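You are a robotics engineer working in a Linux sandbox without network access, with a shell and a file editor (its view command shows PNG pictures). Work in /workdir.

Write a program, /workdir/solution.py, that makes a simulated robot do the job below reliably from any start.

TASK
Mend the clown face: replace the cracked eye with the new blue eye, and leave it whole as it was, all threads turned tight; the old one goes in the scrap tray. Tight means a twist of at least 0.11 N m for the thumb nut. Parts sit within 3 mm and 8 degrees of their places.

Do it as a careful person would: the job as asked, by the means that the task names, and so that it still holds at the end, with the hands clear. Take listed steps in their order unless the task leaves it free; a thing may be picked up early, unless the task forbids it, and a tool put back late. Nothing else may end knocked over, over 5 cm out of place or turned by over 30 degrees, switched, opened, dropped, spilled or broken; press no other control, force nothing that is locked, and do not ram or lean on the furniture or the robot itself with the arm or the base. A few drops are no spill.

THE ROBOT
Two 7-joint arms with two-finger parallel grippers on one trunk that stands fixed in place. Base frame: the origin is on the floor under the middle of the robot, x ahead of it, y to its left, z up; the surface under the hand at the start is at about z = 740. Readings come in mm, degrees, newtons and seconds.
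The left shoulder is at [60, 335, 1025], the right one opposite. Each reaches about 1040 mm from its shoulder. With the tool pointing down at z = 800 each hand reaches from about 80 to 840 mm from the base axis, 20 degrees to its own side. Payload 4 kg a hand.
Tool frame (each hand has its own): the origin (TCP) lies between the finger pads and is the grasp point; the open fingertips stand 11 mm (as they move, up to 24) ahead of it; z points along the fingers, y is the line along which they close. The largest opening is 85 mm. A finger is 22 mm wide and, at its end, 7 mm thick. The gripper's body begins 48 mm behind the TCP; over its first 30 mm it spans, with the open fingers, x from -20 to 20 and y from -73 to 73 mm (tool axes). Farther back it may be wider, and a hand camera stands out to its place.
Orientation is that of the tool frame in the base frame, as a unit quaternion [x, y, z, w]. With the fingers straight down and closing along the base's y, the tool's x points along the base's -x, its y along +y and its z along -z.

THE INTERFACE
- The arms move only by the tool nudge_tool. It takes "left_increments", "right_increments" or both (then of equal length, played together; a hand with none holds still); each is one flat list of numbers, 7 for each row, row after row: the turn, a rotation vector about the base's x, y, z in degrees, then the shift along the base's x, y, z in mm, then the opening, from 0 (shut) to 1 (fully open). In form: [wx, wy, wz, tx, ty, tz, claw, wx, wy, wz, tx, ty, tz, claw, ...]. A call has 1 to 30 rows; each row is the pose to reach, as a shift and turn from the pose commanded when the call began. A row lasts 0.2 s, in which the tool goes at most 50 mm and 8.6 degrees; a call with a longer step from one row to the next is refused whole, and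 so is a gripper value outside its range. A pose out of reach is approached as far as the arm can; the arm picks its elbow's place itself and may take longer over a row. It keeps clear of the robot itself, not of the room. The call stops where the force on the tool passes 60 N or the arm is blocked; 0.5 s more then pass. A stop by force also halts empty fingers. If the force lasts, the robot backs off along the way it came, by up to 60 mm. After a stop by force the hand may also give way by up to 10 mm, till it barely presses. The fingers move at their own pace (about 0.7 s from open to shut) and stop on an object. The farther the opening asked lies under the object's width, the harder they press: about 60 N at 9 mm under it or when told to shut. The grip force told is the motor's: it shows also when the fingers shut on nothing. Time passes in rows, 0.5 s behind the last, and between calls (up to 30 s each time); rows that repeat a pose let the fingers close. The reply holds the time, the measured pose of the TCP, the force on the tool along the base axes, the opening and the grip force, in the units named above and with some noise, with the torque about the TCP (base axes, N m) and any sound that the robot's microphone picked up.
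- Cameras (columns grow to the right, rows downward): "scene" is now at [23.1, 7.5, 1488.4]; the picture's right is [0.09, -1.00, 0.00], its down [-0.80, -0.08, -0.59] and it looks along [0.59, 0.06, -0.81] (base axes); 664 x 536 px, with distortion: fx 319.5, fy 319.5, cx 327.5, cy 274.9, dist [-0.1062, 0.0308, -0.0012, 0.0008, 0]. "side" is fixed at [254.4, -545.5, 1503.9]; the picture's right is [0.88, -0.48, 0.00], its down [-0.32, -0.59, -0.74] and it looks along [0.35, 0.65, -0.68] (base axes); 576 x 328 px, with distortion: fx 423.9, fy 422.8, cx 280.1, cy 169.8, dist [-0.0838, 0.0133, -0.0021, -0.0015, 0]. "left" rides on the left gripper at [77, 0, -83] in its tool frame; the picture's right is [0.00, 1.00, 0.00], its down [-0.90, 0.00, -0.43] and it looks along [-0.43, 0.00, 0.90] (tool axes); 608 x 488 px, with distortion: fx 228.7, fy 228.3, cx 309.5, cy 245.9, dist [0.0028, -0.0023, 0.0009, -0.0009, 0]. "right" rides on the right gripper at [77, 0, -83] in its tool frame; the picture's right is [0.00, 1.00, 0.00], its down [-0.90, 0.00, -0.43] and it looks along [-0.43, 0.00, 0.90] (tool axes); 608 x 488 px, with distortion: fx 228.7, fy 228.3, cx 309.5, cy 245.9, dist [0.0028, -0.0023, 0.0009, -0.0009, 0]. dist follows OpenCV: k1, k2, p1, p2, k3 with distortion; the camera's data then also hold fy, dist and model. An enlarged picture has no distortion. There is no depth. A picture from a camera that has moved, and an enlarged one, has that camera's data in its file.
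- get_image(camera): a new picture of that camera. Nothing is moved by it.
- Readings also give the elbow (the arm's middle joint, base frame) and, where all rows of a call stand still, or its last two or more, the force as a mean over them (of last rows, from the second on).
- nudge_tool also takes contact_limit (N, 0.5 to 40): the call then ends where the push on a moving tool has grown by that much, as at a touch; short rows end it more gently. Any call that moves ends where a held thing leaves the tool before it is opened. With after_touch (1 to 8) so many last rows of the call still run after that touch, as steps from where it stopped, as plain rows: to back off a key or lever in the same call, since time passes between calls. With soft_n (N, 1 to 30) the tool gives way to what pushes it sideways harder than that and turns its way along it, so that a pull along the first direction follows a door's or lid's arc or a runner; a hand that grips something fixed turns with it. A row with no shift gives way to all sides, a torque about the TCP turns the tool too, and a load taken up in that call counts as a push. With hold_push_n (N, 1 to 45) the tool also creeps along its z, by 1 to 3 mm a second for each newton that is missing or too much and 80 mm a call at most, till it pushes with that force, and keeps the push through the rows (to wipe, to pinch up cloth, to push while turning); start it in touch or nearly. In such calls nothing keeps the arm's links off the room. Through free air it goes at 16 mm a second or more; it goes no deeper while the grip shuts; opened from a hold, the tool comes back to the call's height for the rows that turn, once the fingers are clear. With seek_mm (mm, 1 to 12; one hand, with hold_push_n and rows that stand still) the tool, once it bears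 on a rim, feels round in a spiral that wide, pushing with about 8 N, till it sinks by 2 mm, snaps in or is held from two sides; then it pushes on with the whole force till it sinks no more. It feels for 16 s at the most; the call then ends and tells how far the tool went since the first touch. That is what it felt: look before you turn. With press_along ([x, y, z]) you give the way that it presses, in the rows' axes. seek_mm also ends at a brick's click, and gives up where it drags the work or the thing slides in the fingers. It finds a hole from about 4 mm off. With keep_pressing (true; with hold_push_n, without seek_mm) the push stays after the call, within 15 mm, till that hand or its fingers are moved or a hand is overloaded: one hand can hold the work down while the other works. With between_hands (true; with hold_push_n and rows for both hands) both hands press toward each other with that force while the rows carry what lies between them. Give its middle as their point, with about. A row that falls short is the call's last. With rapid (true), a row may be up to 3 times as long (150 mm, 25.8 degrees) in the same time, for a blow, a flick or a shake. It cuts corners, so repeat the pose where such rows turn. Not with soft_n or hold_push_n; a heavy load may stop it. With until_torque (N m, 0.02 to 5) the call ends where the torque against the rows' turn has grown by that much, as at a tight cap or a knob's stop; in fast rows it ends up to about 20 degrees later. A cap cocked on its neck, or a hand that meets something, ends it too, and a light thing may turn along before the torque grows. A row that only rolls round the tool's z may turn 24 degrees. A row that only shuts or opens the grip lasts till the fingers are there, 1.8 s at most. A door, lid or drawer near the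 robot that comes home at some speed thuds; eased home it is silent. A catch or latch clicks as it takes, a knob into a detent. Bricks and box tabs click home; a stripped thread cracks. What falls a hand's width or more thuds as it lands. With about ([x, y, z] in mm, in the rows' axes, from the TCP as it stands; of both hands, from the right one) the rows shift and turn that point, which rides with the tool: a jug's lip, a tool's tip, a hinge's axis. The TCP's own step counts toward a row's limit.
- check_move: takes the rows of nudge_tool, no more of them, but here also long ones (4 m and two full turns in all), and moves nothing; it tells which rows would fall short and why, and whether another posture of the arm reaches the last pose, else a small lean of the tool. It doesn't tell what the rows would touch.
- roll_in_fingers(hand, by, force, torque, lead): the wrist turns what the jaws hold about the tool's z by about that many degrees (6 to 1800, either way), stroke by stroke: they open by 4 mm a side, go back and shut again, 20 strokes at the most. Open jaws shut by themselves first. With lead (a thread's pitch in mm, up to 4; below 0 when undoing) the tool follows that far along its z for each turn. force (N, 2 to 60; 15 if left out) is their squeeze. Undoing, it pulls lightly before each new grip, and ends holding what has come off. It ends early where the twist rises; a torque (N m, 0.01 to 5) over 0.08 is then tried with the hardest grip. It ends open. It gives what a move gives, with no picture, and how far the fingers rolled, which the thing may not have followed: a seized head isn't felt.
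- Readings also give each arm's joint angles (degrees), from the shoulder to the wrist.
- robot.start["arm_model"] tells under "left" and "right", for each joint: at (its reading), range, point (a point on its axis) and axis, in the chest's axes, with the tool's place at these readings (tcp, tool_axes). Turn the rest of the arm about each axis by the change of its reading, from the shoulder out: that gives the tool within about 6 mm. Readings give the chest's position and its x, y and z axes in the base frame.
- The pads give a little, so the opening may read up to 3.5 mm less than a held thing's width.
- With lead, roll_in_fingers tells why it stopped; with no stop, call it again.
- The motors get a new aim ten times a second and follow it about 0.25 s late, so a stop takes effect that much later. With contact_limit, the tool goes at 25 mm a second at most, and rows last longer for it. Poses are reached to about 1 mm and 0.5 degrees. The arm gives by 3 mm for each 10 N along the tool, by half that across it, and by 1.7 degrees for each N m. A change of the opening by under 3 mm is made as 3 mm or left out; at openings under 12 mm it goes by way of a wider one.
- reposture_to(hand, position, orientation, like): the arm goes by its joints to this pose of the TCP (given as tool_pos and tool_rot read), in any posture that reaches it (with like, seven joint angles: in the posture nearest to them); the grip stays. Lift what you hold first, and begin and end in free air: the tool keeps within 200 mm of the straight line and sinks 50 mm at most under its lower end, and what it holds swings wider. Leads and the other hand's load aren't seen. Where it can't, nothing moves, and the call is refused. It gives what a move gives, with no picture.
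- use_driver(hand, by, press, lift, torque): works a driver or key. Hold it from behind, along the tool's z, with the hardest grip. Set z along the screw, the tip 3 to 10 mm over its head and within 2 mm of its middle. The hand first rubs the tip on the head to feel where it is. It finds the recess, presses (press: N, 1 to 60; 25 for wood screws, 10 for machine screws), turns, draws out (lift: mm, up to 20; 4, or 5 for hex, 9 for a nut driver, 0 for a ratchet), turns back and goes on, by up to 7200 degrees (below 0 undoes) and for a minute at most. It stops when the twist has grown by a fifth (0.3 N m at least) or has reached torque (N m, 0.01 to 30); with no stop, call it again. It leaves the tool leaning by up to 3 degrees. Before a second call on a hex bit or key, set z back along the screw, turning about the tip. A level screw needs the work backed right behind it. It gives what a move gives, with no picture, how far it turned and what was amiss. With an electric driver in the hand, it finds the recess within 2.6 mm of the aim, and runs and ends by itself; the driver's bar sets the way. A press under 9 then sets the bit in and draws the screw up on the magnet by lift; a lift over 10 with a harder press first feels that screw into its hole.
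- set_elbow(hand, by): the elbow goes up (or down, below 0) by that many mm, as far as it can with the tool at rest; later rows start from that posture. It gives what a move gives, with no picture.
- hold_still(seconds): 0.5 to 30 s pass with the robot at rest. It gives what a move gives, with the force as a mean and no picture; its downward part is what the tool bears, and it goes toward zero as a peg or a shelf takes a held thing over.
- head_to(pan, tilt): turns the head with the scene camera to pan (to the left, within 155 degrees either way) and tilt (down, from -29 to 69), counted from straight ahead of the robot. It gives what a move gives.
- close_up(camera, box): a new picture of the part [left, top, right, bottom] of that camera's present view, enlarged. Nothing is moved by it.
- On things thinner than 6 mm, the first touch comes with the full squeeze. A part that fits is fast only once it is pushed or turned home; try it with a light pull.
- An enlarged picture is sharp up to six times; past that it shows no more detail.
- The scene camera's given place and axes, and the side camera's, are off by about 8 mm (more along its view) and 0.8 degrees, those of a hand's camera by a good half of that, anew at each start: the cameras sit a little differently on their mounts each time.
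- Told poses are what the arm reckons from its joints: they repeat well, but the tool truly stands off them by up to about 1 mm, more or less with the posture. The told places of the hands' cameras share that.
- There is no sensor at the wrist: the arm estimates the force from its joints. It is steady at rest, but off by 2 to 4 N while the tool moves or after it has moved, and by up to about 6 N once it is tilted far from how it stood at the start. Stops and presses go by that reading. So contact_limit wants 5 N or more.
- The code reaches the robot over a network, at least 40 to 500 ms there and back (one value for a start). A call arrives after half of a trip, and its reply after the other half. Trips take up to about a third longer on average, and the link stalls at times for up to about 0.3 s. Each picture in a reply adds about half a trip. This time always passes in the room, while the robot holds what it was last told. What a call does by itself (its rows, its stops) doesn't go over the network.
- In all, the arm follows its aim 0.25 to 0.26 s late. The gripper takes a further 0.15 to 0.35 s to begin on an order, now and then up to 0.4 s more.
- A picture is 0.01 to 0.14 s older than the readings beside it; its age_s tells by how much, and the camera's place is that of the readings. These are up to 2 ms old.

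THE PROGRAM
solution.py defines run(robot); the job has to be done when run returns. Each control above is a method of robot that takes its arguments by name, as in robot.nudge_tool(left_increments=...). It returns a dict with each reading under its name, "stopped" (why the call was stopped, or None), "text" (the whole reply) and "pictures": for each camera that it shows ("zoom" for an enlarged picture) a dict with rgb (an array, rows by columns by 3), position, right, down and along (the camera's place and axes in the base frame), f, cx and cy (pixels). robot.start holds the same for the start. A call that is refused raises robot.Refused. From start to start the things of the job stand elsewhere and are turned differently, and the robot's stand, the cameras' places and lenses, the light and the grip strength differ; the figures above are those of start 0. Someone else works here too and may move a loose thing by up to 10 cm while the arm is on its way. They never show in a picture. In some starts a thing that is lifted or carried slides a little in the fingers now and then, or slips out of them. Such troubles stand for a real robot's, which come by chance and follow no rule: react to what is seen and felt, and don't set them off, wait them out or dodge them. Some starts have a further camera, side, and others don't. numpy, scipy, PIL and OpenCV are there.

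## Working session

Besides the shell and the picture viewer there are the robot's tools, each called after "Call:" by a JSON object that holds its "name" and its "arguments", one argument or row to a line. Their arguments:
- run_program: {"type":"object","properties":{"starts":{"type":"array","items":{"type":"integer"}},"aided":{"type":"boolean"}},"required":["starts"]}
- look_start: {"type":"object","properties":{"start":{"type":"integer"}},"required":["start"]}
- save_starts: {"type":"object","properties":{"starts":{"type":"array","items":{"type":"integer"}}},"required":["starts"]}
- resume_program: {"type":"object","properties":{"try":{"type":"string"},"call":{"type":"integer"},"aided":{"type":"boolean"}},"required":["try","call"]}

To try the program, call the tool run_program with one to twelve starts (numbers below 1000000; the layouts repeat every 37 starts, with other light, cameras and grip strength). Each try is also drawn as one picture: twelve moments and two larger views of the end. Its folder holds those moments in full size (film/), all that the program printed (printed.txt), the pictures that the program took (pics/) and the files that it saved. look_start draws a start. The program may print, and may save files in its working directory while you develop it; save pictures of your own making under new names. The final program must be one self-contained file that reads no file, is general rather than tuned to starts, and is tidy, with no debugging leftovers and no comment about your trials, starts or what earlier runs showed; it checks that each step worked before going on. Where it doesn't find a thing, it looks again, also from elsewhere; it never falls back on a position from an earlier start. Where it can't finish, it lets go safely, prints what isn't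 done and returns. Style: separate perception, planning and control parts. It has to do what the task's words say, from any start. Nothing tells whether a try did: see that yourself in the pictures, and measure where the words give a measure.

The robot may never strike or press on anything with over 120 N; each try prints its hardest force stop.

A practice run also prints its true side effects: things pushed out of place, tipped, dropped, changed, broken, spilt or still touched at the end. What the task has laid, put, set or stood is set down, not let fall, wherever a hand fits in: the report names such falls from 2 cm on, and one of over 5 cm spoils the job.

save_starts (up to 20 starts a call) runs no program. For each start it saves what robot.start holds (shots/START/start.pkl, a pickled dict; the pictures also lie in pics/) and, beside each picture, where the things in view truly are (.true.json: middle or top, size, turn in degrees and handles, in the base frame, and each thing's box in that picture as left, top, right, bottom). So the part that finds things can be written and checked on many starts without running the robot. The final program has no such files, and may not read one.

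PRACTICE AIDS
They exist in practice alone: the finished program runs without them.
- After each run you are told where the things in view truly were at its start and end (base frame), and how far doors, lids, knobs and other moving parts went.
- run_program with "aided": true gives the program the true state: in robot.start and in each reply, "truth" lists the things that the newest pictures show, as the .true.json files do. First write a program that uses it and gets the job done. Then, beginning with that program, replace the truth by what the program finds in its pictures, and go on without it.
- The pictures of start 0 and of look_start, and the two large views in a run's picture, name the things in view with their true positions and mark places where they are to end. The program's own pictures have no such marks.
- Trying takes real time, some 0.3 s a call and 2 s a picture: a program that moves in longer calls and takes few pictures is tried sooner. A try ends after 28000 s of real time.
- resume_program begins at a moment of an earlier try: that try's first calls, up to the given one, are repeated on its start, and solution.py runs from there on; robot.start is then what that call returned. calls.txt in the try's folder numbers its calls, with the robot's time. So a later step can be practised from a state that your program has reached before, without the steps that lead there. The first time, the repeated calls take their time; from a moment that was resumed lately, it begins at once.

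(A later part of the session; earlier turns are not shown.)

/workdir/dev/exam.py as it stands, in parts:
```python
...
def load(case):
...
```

```bash
cd /workdir; cut -c1-190 runs/037_start56/out.txt | head -70; python3 dev/sm.py 037
```

```text
[   7 c5] approach_face [666.23 -63.02 834.6 ]
[  11 c9]  = mount_by_fingers  Fit(0.96 P[ 566.2  -63.3 1004.6] h-179.9 t179.9) [-1.97  0.26  3.85][0.  0.  0.2]
[  13 c12]  = recognise_face  Fit(0.98 P[656.  -64.3 792.4] h-0.4 t0.0) 
[  17 c13]    > nudge_tool right hand out of reach, approached as far as the arm can: row 5 (row 5: joint 7 at its end (1 is at the shoulder) [640.5, -76.1, 963.2] F [-0.5, 2.1, 2.6] Tz 0.12
[  18 c14]    > nudge_tool right hand out of reach, approached as far as the arm can: row 1 (row 1: joint 6, 7 at its end (1 is at the shoulder) [640.5, -74.1, 962.2] F [-1.1, 1.6, 1.4] Tz 0
[  18 c14]  !! SETBACK the arm does not reach that far
[  22 c15] approach_face [500.84 494.14 834.6 ]
[  24 c19]  = mount_by_fingers  Fit(0.97 P[ 400.9  494.5 1004.1][ 0. -0. -0.]) [-4.41  2.62 11.88][0.   0.   0.04]
[  26 c22]  !! SETBACK that is not the face
[  30 c26] approach_face [661.37 -61.57 834.6 ]
[  34 c30]  = mount_by_fingers  Fit(0.97 P[ 561.4  -62.  1004.6][ 0. -1.  0.]) [-1.96  0.25  3.86][0.   0.   0.22]
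[  36 c33]  = recognise_face  Fit(0.93 P[656.1 -63.9 792.6] h-0.4 t0.0) 
[  40 c34]    > nudge_tool right hand out of reach, approached as far as the arm can: row 5 (row 5: joint 6, 7 at its end (1 is at the shoulder) [640.2, -73.5, 961.4] F [-1.5, 2.2, 1.7] Tz 0
[  40 c35]    > nudge_tool right hand out of reach, approached as far as the arm can: row 1 (row 1: joint 7 at its end (1 is at the shoulder) [640.5, -72.2, 961.4] F [-1.2, 2.2, 1.6] Tz 0.07
[  40 c35]  !! SETBACK the arm does not reach that far
[  46 c39] approach_face [659.75 -65.45 834.6 ]
[  50 c43]  = mount_by_fingers  Fit(0.98 P[ 559.7  -65.1 1004.4][-0. -0.  0.]) [-1.99  0.24  3.83][0.   0.   0.19]
[  52 c46]  = recognise_face  Fit(1.00 P[656.2 -63.9 792.8] h-0.2 t0.0) 
[  56 c47]    > nudge_tool right hand out of reach, approached as far as the arm can: row 5 (row 5: joint 7 at its end (1 is at the shoulder) [640.8, -74.8, 961.7] F [-0.9, -0.3, 1.9] Tz 0.0
[  56 c48]    > nudge_tool right hand out of reach, approached as far as the arm can: row 1 (row 1: joint 7 at its end (1 is at the shoulder) [640.8, -73.2, 961.0] F [-0.2, 0.3, 2.0] Tz 0.08
[  56 c48]  !! SETBACK the arm does not reach that far
[  62 c52] approach_face [671.14 -62.54 834.6 ]
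[  66 c56]  = mount_by_fingers  Fit(0.96 P[ 571.5  -62.  1004.8][-0.  0. -0.]) [-1.98  0.25  3.84][0.  0.  0.2]
[  68 c59]  = recognise_face  Fit(0.97 P[656.4 -63.9 792.6] h-0.6 t0.0) 
[  72 c60]    > nudge_tool right hand out of reach, approached as far as the arm can: row 5 (row 5: joint 7 at its end (1 is at the shoulder) [641.2, -75.1, 963.1] F [0.7, 1.8, 0.7] Tz 0.14 
[  73 c61]    > nudge_tool right hand out of reach, approached as far as the arm can: row 1 (row 1: joint 7 at its end (1 is at the shoulder) [641.0, -73.1, 961.8] F [0.4, 2.2, 1.9] Tz 0.13 
[  73 c61]  !! SETBACK the arm does not reach that far
[  78 c65] approach_face [671.08 -64.75 834.6 ]
[  82 c69]  = mount_by_fingers  Fit(0.98 P[ 570.7  -64.8 1004.8][ 0. -0. -0.]) [-1.97  0.25  3.86][0.  0.  0.2]
[  85 c72]  = recognise_face  Fit(0.96 P[656.4 -63.8 791.9] h-0.6 t0.0) 
[  88 c73]    > nudge_tool right hand out of reach, approached as far as the arm can: row 5 (row 5: joint 7 at its end (1 is at the shoulder) [641.4, -76.5, 962.6] F [-0.4, 0.7, 1.8] Tz -0.0
[  89 c74]    > nudge_tool right hand out of reach, approached as far as the arm can: row 1 (row 1: joint 7 at its end (1 is at the shoulder) [641.2, -74.3, 961.7] F [-0.6, 0.5, 1.4] Tz 0.07
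[  89 c74]  !! SETBACK the arm does not reach that far
[  93 c75] approach_face [ 858.17 -140.59  834.6 ]
[  93 c75]  !! SETBACK the face is out of reach
[  94 c76] end
## 037_start37 [ 783 c355]  The clown face is mended, and the cracke cal 0.97 snap 25.9N g36.8 | pPa9.4 pPa2.1 nPa0.4 cPa-0.1 eSc0.4 eSe-0.5 cSe0.1 nSe-0.7 pSe0.3 | 37/-0.19 4/0.08 2/-0.22 2/-0.32 4/-0.43
      112c68 slid face plate None
      [ 121 c73] !! SETBACK the face plate does not go down into its place
      123c76 slid face plate Hold(0.58 pinch[ 1.43  0.12 15.77] swing1.6) err[-2.3  0.8  4.3] yaw-84.0 tilt10
## 037_start38 [ 630 c349]  The clown face is mended, and the cracke cal 0.98 snap 38.3N g38.7 | nPa0.6 cPa-0.4 eSc-0.1 eSe0.7 cSe0.2 nSe-0.8 pSe-0.3 | 57/-0.09 4/-0.02 2/-0.11 3/-0.15 7/-0.05
      100c78 slid face plate Hold(0.65 pinch[ 2.62  0.24 23.75] swing-1.7) err[0.5 0.8 1.3] yaw-103.0 tilt0
      [ 103 c81] !! SETBACK the part slipped out of the fingers
      359c211 slid new eye Hold(0.92 pinch[-1.3   0.11 17.92] swing-14.1) err[-0.1  0.6 -1.1] yaw78.0 tilt0
## 037_start40 [ 707 c378]  The clown face is mended, and the cracke cal 0.97 snap 32.2N g47.1 | pPa8.6 pPa8.0 pPa50.9 nPa0.4 cPa0.0 eSc0.4 eSe-0.3 cSe-0.2 nSe-0.4 pSe1.2 | 46/-0.06 4/-0.04 2/-0.21 2/-0.17 5/-0.23
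      88c68 slid face plate None
      [ 94 c73] !! SETBACK the face plate does not go down into its place
      95c76 slid face plate None
      [ 102 c81] !! SETBACK the face plate does not go down into its place
      [ 420 c229] !! SETBACK the fingers met something on their way to the eye clamp
## 037_start42 [ 594 c338]  The clown face is mended, and the cracke cal 0.96 snap 22.3N g22.9 | pPa48.5 nPa-0.1 cPa-0.1 eSc0.4 eSe-0.1 cSe0.3 nSe-1.0 pSe-0.1 | 3/-0.01 0/-0.07 1/-0.25 4/-0.1
      [ 84 c68] !! SETBACK the arm does not reach that far
      [ 87 c71] !! SETBACK the arm does not reach that far
## 037_start44 [ 618 c342]  The clown face is mended, and the cracke cal 0.98 snap 36.1N g41.5 | pPa0.1 nPa0.6 cPa-0.2 eSc0.4 eSe-0.2 cSe0.1 nSe-0.8 pSe-0.5 | 54/-0.1 20/-0.18 2/-0.24 3/-0.17 6/-0.13
      88c68 slid face plate Hold(0.89 pinch[ 0.23 -0.03 16.72] swing3.2) err[0.9 0.8 0.9] yaw-90.0 tilt2
      307c173 low refine scrap tray 0.37
      578c316 slid face plate Hold(0.87 pinch[ 0.38  0.05 15.81] swing-3.0) err[1.5 1.2 0.3] yaw-92.0 tilt4
## 037_start46 [ 658 c347]  The clown face is mended, and the cracke cal 0.97 snap 30.9N g27.9 | pPa0.5 nPa0.7 cPa0.2 eSc-0.1 eSe-0.3 cSe0.1 nSe-0.6 pSe0.2 | 72/-0.02 2/0.11 5/0.04 -1/0.3 1/0.18
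      70c54 low recognise new eye 0.27
      112c76 low take_hold face plate 0.58
      121c82 slid face plate Hold(0.90 pinch[-0.1  -0.05 16.34] swing5.5) err[0.3 0.1 0.8] yaw-89.0 tilt4
      333c170 slid eye clamp Hold(0.95 pinch[ 0.6  -0.01 16.11] swing-2.4) err[-0.7 -0.2 -0.3] yaw-92.0 tilt3
      622c324 slid face plate Hold(0.85 pinch[ 1.43  0.01 16.  ] swing-2.4) err[ 0.3 -0.7  0.1] yaw-88.0 tilt3
## 037_start48 [ 635 c335]  The clown face is mended, and the cracke cal 0.98 snap 24.7N g32.0 | pPa-0.1 nPa0.2 cPa-0.2 eSc0.2 eSe-0.3 cSe-0.3 nSe-0.9 pSe-0.5 | 51/0.09 7/0.04 2/-0.13 2/-0.06 3/-0.1
      106c78 slid face plate Hold(0.91 pinch[-0.   -0.06 16.63] swing2.4) err[0.7 1.1 0.4] yaw-90.0 tilt1
## 037_start50 [ 624 c371]  The clown face is mended, and the cracke cal 0.97 snap 27.2N g36.7 | pPa10.5 pPa52.5 nPa0.8 cPa-0.1 eSc0.2 eSe-0.3 cSe0.2 nSe-0.6 pSe-0.5 | 6/0.14 4/-0.1 5/0.16 0/-0.13 6/-0.16
      [ 89 c73] !! SETBACK the arm does not reach that far
      90c76 slid face plate None
      [ 96 c81] !! SETBACK the face plate does not go down into its place
      358c226 low refine eye clamp 0.08
      [ 358 c226] !! SETBACK the eye clamp is not where it should be
## 037_start53 [ 658 c386]  The clown face is mended, and the cracke cal 0.94 snap 39.7N g54.7 | pPa1.5 nPa1.3 cPa0.1 eSc0.5 eSe1.4 cSe0.2 nPa0.1 nSe-2.1 pSe-0.5 | 63/-0.02 6/-0.05 7/0.06 4/-0.03 15/-0.02
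      84c68 slid face plate Hold(0.84 pinch[ 0.89 -0.04 16.35] swing10.9) err[-0.9 -0.4  0.1] yaw-86.0 tilt10
      [ 339 c205] !! SETBACK the fingers met something on their way to the eye clamp
      [ 390 c245] !! SETBACK the part slipped out of the fingers
## 037_start54 [ 662 c334]  The clown face is mended, and the cracke cal 0.96 snap 23.4N g32.4 | pPa-0.3 nPa0.4 cPa-0.2 eSc0.4 eSe-0.3 cSe0.4 nSe-0.7 pSe-0.6 | 45/-0.03 17/-0.06 5/-0.09 19/-0.18 4/-0.23
      98c68 slid face plate Hold(0.86 pinch[-0.05  0.04 16.43] swing2.8) err[-0.3 -0.2 -0.3] yaw-89.0 tilt2
      321c154 slid eye clamp Hold(0.99 pinch[-0.01  0.07 16.27] swing-3.4) err[-0.8 -0.5 -0.6] yaw-91.0 tilt3
      404c215 slid eye clamp Hold(0.91 pinch[ 0.58  0.21 16.84] swing-2.2) err[-1.3  0.4  0.8] yaw-87.0 tilt2
## 037_start55 [ 697 c342]  The clown face is mended, and the cracke cal 0.93 snap 28.1N g31.9 | pPa-1.4 nPa-0.4 cPa0.0 eSc-0.0 eSe4.4 eSe-0.6 cSe18.5 cSe0.2 nSe-0.7 pSe-0.6 | 72/0.04 16/-0.06 17/-0.16 17/-0.1 18/-0.09
      95c68 slid face plate Hold(0.88 pinch[-0.79  0.19 17.56] swing3.2) err[0.8 0.7 0.8] yaw-90.0 tilt2
      [ 342 c167] > check_move left hand would fall short: row 1, 2, 3 (row 1: joint 7 at its end (1 is at the shoulder)
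      [ 342 c168] > check_move left hand would fall short: row 1, 2, 3 (row 1: joint 7 at its end (1 is at the shoulder)
      [ 404 c206] > nudge_tool the left tool went since the first touch: [0.6, -0.5, -4.8] | stopped in row 2 (left hand): it sank and bears again, or is held from two sides [7
      [ 440 c228] > nudge_tool the left tool went since the first touch: [-1.9, -0.5, 0.0] | stopped in row 2 (left hand): it sank and bears again, or is held from two sides [6
## 037_start56 [  94 c76] e Nothing is done: the clown face is nowhe cal  snap  | |
      [ 17 c13] > nudge_tool right hand out of reach, approached as far as the arm can: row 5 (row 5: joint 7 at its end (1 is at the shoulder) [640.5, -76.1, 963.2] F [-0.5, 2
      [ 18 c14] > nudge_tool right hand out of reach, approached as far as the arm can: row 1 (row 1: joint 6, 7 at its end (1 is at the shoulder) [640.5, -74.1, 962.2] F [-1.1
      [ 18 c14] !! SETBACK the arm does not reach that far
      [ 26 c22] !! SETBACK that is not the face
      [ 40 c34] > nudge_tool right hand out of reach, approached as far as the arm can: row 5 (row 5: joint 6, 7 at its end (1 is at the shoulder) [640.2, -73.5, 961.4] F [-1.5
      [ 40 c35] > nudge_tool right hand out of reach, approached as far as the arm can: row 1 (row 1: joint 7 at its end (1 is at the shoulder) [640.5, -72.2, 961.4] F [-1.2, 2
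      [ 40 c35] !! SETBACK the arm does not reach that far
      [ 56 c47] > nudge_tool right hand out of reach, approached as far as the arm can: row 5 (row 5: joint 7 at its end (1 is at the shoulder) [640.8, -74.8, 961.7] F [-0.9, -
      [ 56 c48] > nudge_tool right hand out of reach, approached as far as the arm can: row 1 (row 1: joint 7 at its end (1 is at the shoulder) [640.8, -73.2, 961.0] F [-0.2, 0
```

View /workdir/runs/037_start56/film.png

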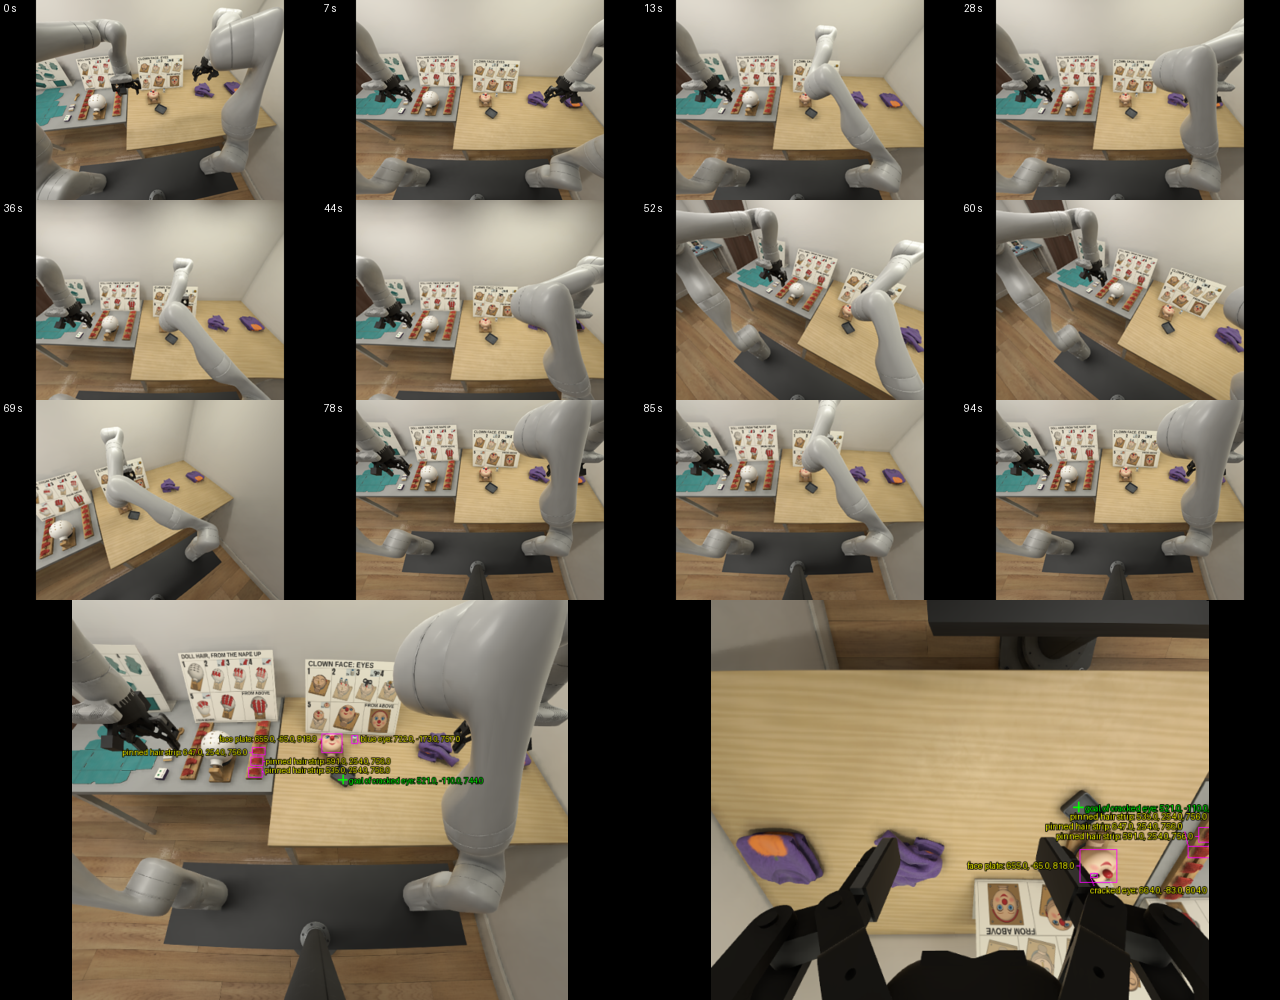

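```bash
cd /workdir && ls runs/037_start56; head -5 runs/037_start56/calls.txt | cut -c1-300; python3 - <<'EOF'
import pickle,numpy as np
np.set_printoptions(precision=0,suppress=True,linewidth=200)
for s in range(20):
    S=pickle.load(open(f'/workdir/shots/{s}/start.pkl','rb'))
    print(s,*[np.array(S[f'{h}_{k}']) for h in ('left','right') for k in ('joint angles','elbow','tool_pos')])
m=S['arm_model']; print(m['right']); print(m['left'])
EOF
```

```text
calls.txt
film
film.png
out.txt
pics
printed.txt
solution.py
views.pkl
1 3.9 s nudge_tool
2 5.7 s nudge_tool
3 6.9 s head_to
4 7.0 s get_image
5 7.2 s close_up
0 [  2.  30. -34.  73.  17.  81. 145.] [ 271.  331. 1389.] [ 523.  148. 1033.] [-36.  20. -75.  86.  19.  89. 142.] [ 164. -417. 1423.] [ 406. -216. 1108.]
1 [  2.  10. -22.  88.   4.  83. 156.] [ 129.  334. 1440.] [ 412.  202. 1094.] [  5.  18. -31.  73.   9.  91. 145.] [ 185. -325. 1427.] [ 439. -138. 1126.]
2 [  9.  19. -29.  72.   9.  92. 144.] [ 193.  315. 1424.] [ 442.  125. 1125.] [-40.  27. -74.  81.  26.  91. 148.] [ 197. -458. 1402.] [ 461. -288. 1100.]
3 [ -8.  16. -42.  79.  11.  90. 146.] [ 168.  352. 1431.] [ 427.  172. 1120.] [-22.  19. -60.  86.  16.  85. 142.] [ 178. -387. 1425.] [ 420. -187. 1088.]
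4 [ -4.  19. -22.  86.   7.  76. 162.] [ 196.  347. 1422.] [ 485.  246. 1038.] [-13.  16. -48.  83.  12.  86. 145.] [ 170. -362. 1430.] [ 424. -178. 1098.]
5 [  0.  31. -37.  75.  18.  80. 144.] [ 275.  337. 1386.] [ 522.  150. 1024.] [-20.  19. -57.  88.  16.  82. 142.] [ 179. -382. 1425.] [ 421. -185. 1075.]
6 [-10.  18. -25.  91.   8.  72. 164.] [ 187.  359. 1425.] [ 473.  268. 1021.] [  8.  23. -33.  80.  12.  80. 139.] [ 220. -313. 1414.] [ 448. -103. 1053.]
7 [-11.  17. -45.  88.  12.  80. 145.] [ 174.  360. 1429.] [ 425.  177. 1069.] [ -5.  19. -42.  83.  13.  83. 142.] [ 190. -349. 1425.] [ 434. -154. 1077.]
8 [  0.  19. -37.  85.  11.  80. 143.] [ 194.  336. 1424.] [ 436.  142. 1061.] [ -5.  19. -42.  86.  12.  80. 143.] [ 190. -348. 1425.] [ 433. -155. 1064.]
9 [ -8.  24. -35.  82.  14.  78. 153.] [ 227.  361. 1410.] [ 499.  215. 1036.] [-36.  20. -75.  87.  19.  88. 142.] [ 163. -417. 1423.] [ 406. -217. 1106.]
10 [  4.  19. -34.  78.  10.  87. 143.] [ 191.  328. 1425.] [ 439.  135. 1099.] [-11.  28. -46.  78.  20.  82. 147.] [ 248. -375. 1399.] [ 506. -199. 1050.]
11 [-22.  24. -47.  89.  18.  75. 152.] [ 213.  401. 1410.] [ 480.  255. 1019.] [  1.  20. -37.  84.  12.  80. 141.] [ 202. -333. 1421.] [ 440. -135. 1056.]
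12 [-11.  24. -39.  79.  15.  82. 152.] [ 223.  370. 1411.] [ 497.  220. 1061.] [ -4.  16. -40.  79.  10.  88. 146.] [ 174. -346. 1430.] [ 430. -163. 1110.]
13 [ -4.  31. -41.  76.  20.  81. 144.] [ 270.  352. 1389.] [ 518.  164. 1032.] [-35.  28. -69.  85.  26.  85. 146.] [ 214. -449. 1398.] [ 472. -271. 1063.]
14 [-34.  26. -82.  86.  26.  90. 133.] [ 201.  440. 1406.] [ 412.  206. 1102.] [ -1.  19. -38.  84.  12.  82. 143.] [ 192. -339. 1424.] [ 436. -146. 1070.]
15 [ -3.   8. -26.  85.   4.  87. 158.] [ 119.  339. 1441.] [ 406.  214. 1116.] [-31.  21. -72.  85.  20.  88. 139.] [ 181. -413. 1419.] [ 413. -202. 1102.]
16 [ 14.  20. -25.  72.   8.  90. 142.] [ 202.  301. 1420.] [ 448.  104. 1109.] [-42.  39. -72.  81.  37.  86. 151.] [ 248. -509. 1357.] [ 520. -351. 1028.]
17 [-13.  28. -47.  78.  20.  82. 146.] [ 249.  380. 1397.] [ 505.  201. 1049.] [-34.  33. -74.  86.  32.  85. 140.] [ 241. -465. 1380.] [ 478. -259. 1047.]
18 [-35.  10. -58.  90.   8.  85. 156.] [ 108.  373. 1441.] [ 392.  240. 1107.] [ -3.  17. -38.  80.  10.  87. 145.] [ 177. -343. 1429.] [ 431. -159. 1104.]
19 [  8.  18. -29.  73.   8.  91. 145.] [ 186.  319. 1426.] [ 440.  133. 1123.] [-41.  21. -82.  84.  21.  93. 140.] [ 162. -433. 1420.] [ 400. -226. 1128.]
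{'at': [-40.92, 20.91, -82.29, 84.04, 20.77, 92.64, 140.29], 'range': [[-175.0, 175.0], [-126.0, 126.0], [-175.0, 175.0], [2.0, 145.0], [-175.0, 175.0], [-117.0, 117.0], [-175.0, 175.0]], 'point': [[60.0, -330.0, -128.4], [56.5, -334.1, 0.0], [109.0, -388.1, 196.5], [161.9, -432.7, 395.3], [318.0, -295.0, 407.8], [399.2, -227.2, 413.1], [399.6, -226.8, 245.6]], 'axis': [[0.0, 0.0, 1.0], [0.655, 0.7557, 0.0], [-0.2697, 0.2338, -0.9341], [-0.6117, 0.7077, 0.3537], [-0.7677, -0.6389, -0.0493], [-0.6396, 0.7687, -0.0005], [-0.0028, -0.0017, 1.0]], 'slides': [False, False, False, False, False, False, False], 'tcp': [400.0, -226.6, 103.6], 'tool_axes': [[-1.0, -0.0009, -0.0028], [-0.0009, 1.0, 0.0017], [0.0028, 0.0017, -1.0]]}
{'at': [7.64, 17.95, -28.8, 73.07, 8.54, 91.12, 144.91], 'range': [[-175.0, 175.0], [-126.0, 126.0], [-175.0, 175.0], [2.0, 145.0], [-175.0, 175.0], [-117.0, 117.0], [-175.0, 175.0]], 'point': [[60.0, 330.0, -128.4], [60.7, 335.3, 0.0], [125.8, 333.0, 200.1], [186.5, 319.2, 401.2], [353.4, 194.3, 406.0], [439.9, 133.3, 408.0], [439.7, 133.2, 240.5]], 'axis': [[0.0, 0.0, -1.0], [0.133, 0.9911, 0.0], [0.3055, -0.041, 0.9513], [0.5707, 0.8076, -0.1485], [0.8182, -0.5747, 0.0186], [0.5748, 0.8183, -0.0001], [-0.0009, 0.0005, -1.0]], 'slides': [False, False, False, False, False, False, False], 'tcp': [439.6, 133.3, 98.5], 'tool_axes': [[-1.0, -0.0001, 0.0009], [-0.0001, 1.0, 0.0005], [-0.0009, 0.0005, -1.0]]}
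```

```bash
cd /workdir && for s in 37 40 42 50; do echo "== $s"; awk '/bring face plate Parking/{p=1} /look_inside/{exit} p' runs/037_start$s/out.txt | cut -c1-230 | head -34; done
```

```text
== 37
[  86 c54] bring face plate Parking
[  86 c55]  = first_in_reach  Plan(-1.44 P[ 595.9 -224.7  799.7][ 0. -0.  0.]) 
[  86 c55]  take face plate P[-7.9  0.  59. ][-0. -0.  0.]
[  95 c58]   = refine face plate Fit(0.80 P[604.5 -64.8 793. ] h-0.4 t0.0) err[-0.1  0.2  1.3] yaw-90.0 tilt0
[  98 c59]   = feel_toward  -0.50 
[  98 c60]   = refine face plate Fit(0.72 P[604.2 -64.6 793. ] h0.0 t0.0) err[-0.4  0.4  1.3] yaw-90.0 tilt0
[ 101 c62]   = take_hold face plate Hold(0.69 pinch[ 0.59 -0.05 15.99] swing0.3) err[-0.3  0.3  1.3] yaw-90.0 tilt0
[ 107 c64]     > nudge_tool heard: pop [596.4, -64.7, 890.1] F [0.7, 0.3, -1.0] Tz -0.11 o 18.9 g 46.5 yaw -0.5
[ 107 c64]  put Parking
[ 107 c65]   = first_in_reach  Plan(-1.42 P[ 596.6 -224.7  801.7][-0. -0.  0.]) 
[ 112 c68]   = check_hold  None 
[ 112 c69]   = first_in_reach  Plan(-1.42 P[ 596.6 -224.7  801.7][-0. -0.  0.]) 
[ 117 c71]       > nudge_tool stopped in row 4 (right hand): touch [597.3, -224.5, 809.2] F [-0.1, 1.5, -1.6] Tz -0.08 o 18.9 g 46.9 yaw -0.1
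[ 119 c72]       > nudge_tool stopped in row 3 (right hand): touch [597.0, -224.2, 809.1] F [0.1, 1.1, -1.0] Tz -0.11 o 18.9 g 46.7 yaw -0.1
[ 119 c72]    = feel_toward  17.42 
[ 119 c72]   = lower  9.42 
[ 121 c73]   !! SETBACK the face plate does not go down into its place
[ 121 c73] recover 
[ 121 c73]  put Parking
[ 121 c74]   = first_in_reach  Plan(-1.42 P[ 596.6 -224.7  801.7][-0. -0.  0.]) 
[ 123 c76]   = check_hold  Hold(0.58 pinch[ 1.43  0.12 15.77] swing1.6) err[-2.3  0.8  4.3] yaw-84.0 tilt10
[ 123 c77]   = first_in_reach  Plan(-0.54 P[ 598.2 -224.   801.4][-19.  -2.  -5.]) 
[ 131 c81]       > nudge_tool stopped in row 3 (right hand): touch [598.0, -224.5, 806.0] F [0.8, 1.9, 1.0] Tz -0.05 o 18.9 g 46.5 yaw -19.4
[ 133 c82]       > nudge_tool stopped in row 4 (right hand): touch [599.1, -224.3, 802.4] F [-0.2, 0.9, 0.0] Tz -0.07 o 18.9 g 46.6 yaw -19.5
[ 135 c83]       > nudge_tool stopped in row 4 (right hand): touch [598.7, -224.1, 801.5] F [0.2, 0.9, -0.6] Tz -0.09 o 18.9 g 47.3 yaw -19.5
[ 135 c83]    = feel_toward  10.12 
[ 135 c83]   = lower  2.12 
[ 138 c86]   = refine face plate Fit(0.79 P[ 606.3 -227.6  740.7] h-11.3 t0.0) err[ 0.7 -0.7  1. ] yaw-102.0 tilt0
[ 142 c88] bring face plate Parking
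[ 142 c88]  search face plate
[ 146 c91]   examine (face plate face plate) [ 603.13 -227.32  749.7 ]
[ 153 c96]    = recognise face plate Fit(0.86 P[ 605.7 -227.7  741.1] h-10.7 t1.0) err[-0.1 -0.3  1.5] yaw-102.0 tilt0
[ 153 c96]   = examine  face plate 
[ 153 c96]  = search  face plate 
== 40
[  67 c54] bring face plate Parking
[  67 c55]  = first_in_reach  Plan(-1.44 P[ 646.3 -174.6  798.9][ 0. -0.  0.]) 
[  67 c55]  take face plate P[-7.9  0.  59. ][-0. -0.  0.]
[  75 c58]   = refine face plate Fit(0.80 P[654.8 -14.6 792.2] h0.1 t0.0) err[0.2 0.4 0.5] yaw-90.0 tilt0
[  78 c59]   = feel_toward  -0.41 
[  78 c60]   = refine face plate Fit(0.78 P[654.8 -14.6 792.2] h0.0 t0.0) err[0.2 0.4 0.5] yaw-90.0 tilt0
[  80 c62]   = take_hold face plate Hold(0.72 pinch[-0.2   0.03 16.38] swing0.1) err[0.1 0.3 0.5] yaw-90.0 tilt0
[  84 c64]     > nudge_tool heard: pop [647.1, -14.2, 889.2] F [0.7, -0.9, -1.2] Tz 0.04 o 18.7 g 56.8 yaw -0.1
[  84 c64]  put Parking
[  84 c65]   = first_in_reach  Plan(-1.43 P[ 646.2 -174.6  801.3][ 0. -0.  0.]) 
[  88 c68]   = check_hold  None 
[  88 c69]   = first_in_reach  Plan(-1.43 P[ 646.2 -174.6  801.3][ 0. -0.  0.]) 
[  91 c71]       > nudge_tool stopped in row 4 (right hand): touch [646.5, -174.4, 808.1] F [0.2, 0.3, -0.3] Tz 0.0 o 19.3 g 56.7 yaw 0.1
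[  93 c72]       > nudge_tool stopped in row 3 (right hand): touch [646.6, -174.1, 807.9] F [-0.3, -0.8, -1.4] Tz 0.09 o 19.3 g 57.1 yaw 0.1
[  93 c72]    = feel_toward  16.60 
[  93 c72]   = lower  8.60 
[  94 c73]   !! SETBACK the face plate does not go down into its place
[  94 c73] recover 
[  94 c73]  put Parking
[  94 c74]   = first_in_reach  Plan(-1.43 P[ 646.2 -174.6  801.3][ 0. -0.  0.]) 
[  95 c76]   = check_hold  None 
[  95 c77]   = first_in_reach  Plan(-1.43 P[ 646.2 -174.6  801.3][ 0. -0.  0.]) 
[  99 c79]       > nudge_tool stopped in row 3 (right hand): touch [646.3, -174.5, 807.7] F [0.7, 0.4, -0.4] Tz 0.06 o 19.3 g 56.5 yaw 0.1
[ 100 c80]       > nudge_tool stopped in row 3 (right hand): touch [646.2, -174.3, 807.3] F [1.2, 0.7, -0.9] Tz 0.03 o 19.3 g 57.2 yaw 0.1
[ 100 c80]    = feel_toward  16.00 
[ 100 c80]   = lower  8.00 
[ 102 c81]   !! SETBACK the face plate does not go down into its place
[ 102 c81]  shed 
[ 105 c84]       > nudge_tool stopped in row 6 (right hand): touch [646.3, -174.5, 807.3] F [0.8, 0.7, 0.3] Tz 0.02 o 19.3 g 56.7 yaw 0.1
[ 106 c85]       > nudge_tool stopped in row 3 (right hand): touch [646.3, -174.4, 806.8] F [-0.2, 0.4, -0.6] Tz 0.07 o 18.7 g 56.4 yaw 0.0
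[ 106 c85]    = feel_toward  58.89 
[ 106 c85]   = lower  50.89 
[ 111 c89] bring face plate Parking
[ 111 c89]  search face plate
== 42
[  64 c54] bring face plate Parking
[  64 c55]  = first_in_reach  Plan(-1.44 P[ 597.  -225.1  799.9][ 0. -0.  0.]) 
[  64 c55]  take face plate P[-7.9  0.  59. ][-0. -0.  0.]
[  70 c58]   = refine face plate Fit(0.77 P[605.3 -65.3 793.2] h-1.0 t0.0) err[ 0.7 -0.3  1.5] yaw-90.0 tilt0
[  73 c59]   = feel_toward  -0.29 
[  73 c60]   = refine face plate Fit(0.69 P[605.1 -65.4 793.2] h-0.2 t0.0) err[ 0.5 -0.4  1.5] yaw-90.0 tilt0
[  75 c62]   = take_hold face plate Hold(0.73 pinch[ 0.56 -0.11 15.94] swing-0.1) err[ 0.4 -0.3  1.5] yaw-90.0 tilt0
[  79 c64]     > nudge_tool heard: pop [597.6, -64.8, 890.5] F [2.2, 3.0, 0.7] Tz -0.09 o 18.9 g 32.7 yaw -1.0
[  79 c64]  put Parking
[  79 c65]   = first_in_reach  Plan(-1.42 P[ 597.6 -225.1  801.8][-0.  0.  0.]) 
[  84 c68]   !! SETBACK the arm does not reach that far
[  84 c68] recover 
[  84 c68]  put Parking
[  84 c69]   = first_in_reach  Plan(-1.42 P[ 597.6 -225.1  801.8][-0.  0.  0.]) 
[  87 c71]   !! SETBACK the arm does not reach that far
[  87 c71]  shed 
[  91 c74]       > nudge_tool stopped in row 7 (right hand): touch [598.5, -224.2, 805.5] F [1.7, 1.0, 1.0] Tz -0.03 o 18.9 g 33.2 yaw -0.0
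[  92 c75]       > nudge_tool stopped in row 3 (right hand): touch [597.6, -225.0, 805.4] F [2.1, 0.3, 2.2] Tz 0.12 o 18.9 g 32.4 yaw -0.0
[  92 c75]    = feel_toward  56.51 
[  92 c75]   = lower  48.51 
[  97 c79] bring face plate Parking
[  97 c79]  search face plate
[ 100 c82]   examine (face plate face plate) [ 601.84 -222.62  749.89]
[ 106 c88]    = recognise face plate Fit(0.92 P[ 605.5 -222.7  741. ] h15.0 t1.2) err[ 0.5 -0.3  1.3] yaw-76.0 tilt0
[ 106 c88]   = examine  face plate 
[ 106 c88]  = search  face plate 
== 50
[  68 c59] bring face plate Parking
[  68 c60]  = first_in_reach  Plan(-1.45 P[ 646.9 -274.5  798.8][ 0. -0.  0.]) 
[  68 c60]  take face plate P[-7.9  0.  59. ][-0. -0.  0.]
[  75 c63]   = refine face plate Fit(0.81 P[ 655.4 -114.4  792.1] h-0.3 t0.0) err[0.9 0.6 0.5] yaw-90.0 tilt0
[  78 c64]   = feel_toward  -0.25 
[  78 c65]   = refine face plate Fit(0.69 P[ 655.4 -114.4  792.1] h0.0 t0.0) err[0.8 0.6 0.5] yaw-90.0 tilt0
[  80 c67]   = take_hold face plate Hold(0.69 pinch[ 0.27  0.01 16.06] swing-0.2) err[0.9 0.5 0.5] yaw-90.0 tilt0
[  84 c69]     > nudge_tool heard: pop [648.2, -114.2, 889.3] F [-0.6, 0.2, 0.0] Tz -0.02 o 18.7 g 46.8 yaw -0.3
[  84 c69]  put Parking
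[  84 c70]   = first_in_reach  Plan(-1.42 P[ 647.1 -274.4  800.9][-0.  0. -0.]) 
[  89 c73]   !! SETBACK the arm does not reach that far
[  89 c73] recover 
[  89 c73]  put Parking
[  89 c74]   = first_in_reach  Plan(-1.42 P[ 647.1 -274.4  800.9][-0.  0. -0.]) 
[  90 c76]   = check_hold  None 
[  90 c77]   = first_in_reach  Plan(-1.42 P[ 647.1 -274.4  800.9][-0.  0. -0.]) 
[  93 c79]       > nudge_tool stopped in row 3 (right hand): touch [648.2, -272.8, 809.8] F [0.6, -0.5, 2.7] Tz -0.02 o 18.4 g 46.6 yaw 0.2
[  94 c80]       > nudge_tool stopped in row 4 (right hand): touch [648.9, -272.4, 809.4] F [-0.1, -0.1, 1.9] Tz 0.04 o 18.4 g 47.0 yaw 0.2
[  94 c80]    = feel_toward  18.53 
[  94 c80]   = lower  10.53 
[  96 c81]   !! SETBACK the face plate does not go down into its place
[  96 c81]  shed 
[  99 c84]       > nudge_tool stopped in row 6 (right hand): touch [648.6, -273.2, 808.9] F [0.0, 0.3, 1.7] Tz 0.1 o 18.4 g 46.5 yaw 0.1
[ 100 c85]       > nudge_tool stopped in row 3 (right hand): touch [649.1, -272.9, 808.4] F [-0.5, 0.3, 1.0] Tz 0.13 o 18.4 g 46.6 yaw 0.1
[ 100 c85]    = feel_toward  60.55 
[ 100 c85]   = lower  52.55 
[ 105 c89] bring face plate Parking
[ 105 c89]  search face plate
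[ 108 c92]   examine (face plate face plate) [ 653.79 -270.52  748.85]
[ 115 c98]    = recognise face plate Fit(0.84 P[ 656.9 -271.   739.8] h19.5 t0.0) err[1.3 0.2 0.2] yaw-69.0 tilt0
[ 115 c98]   = examine  face plate 
[ 115 c98]  = search  face plate 
```

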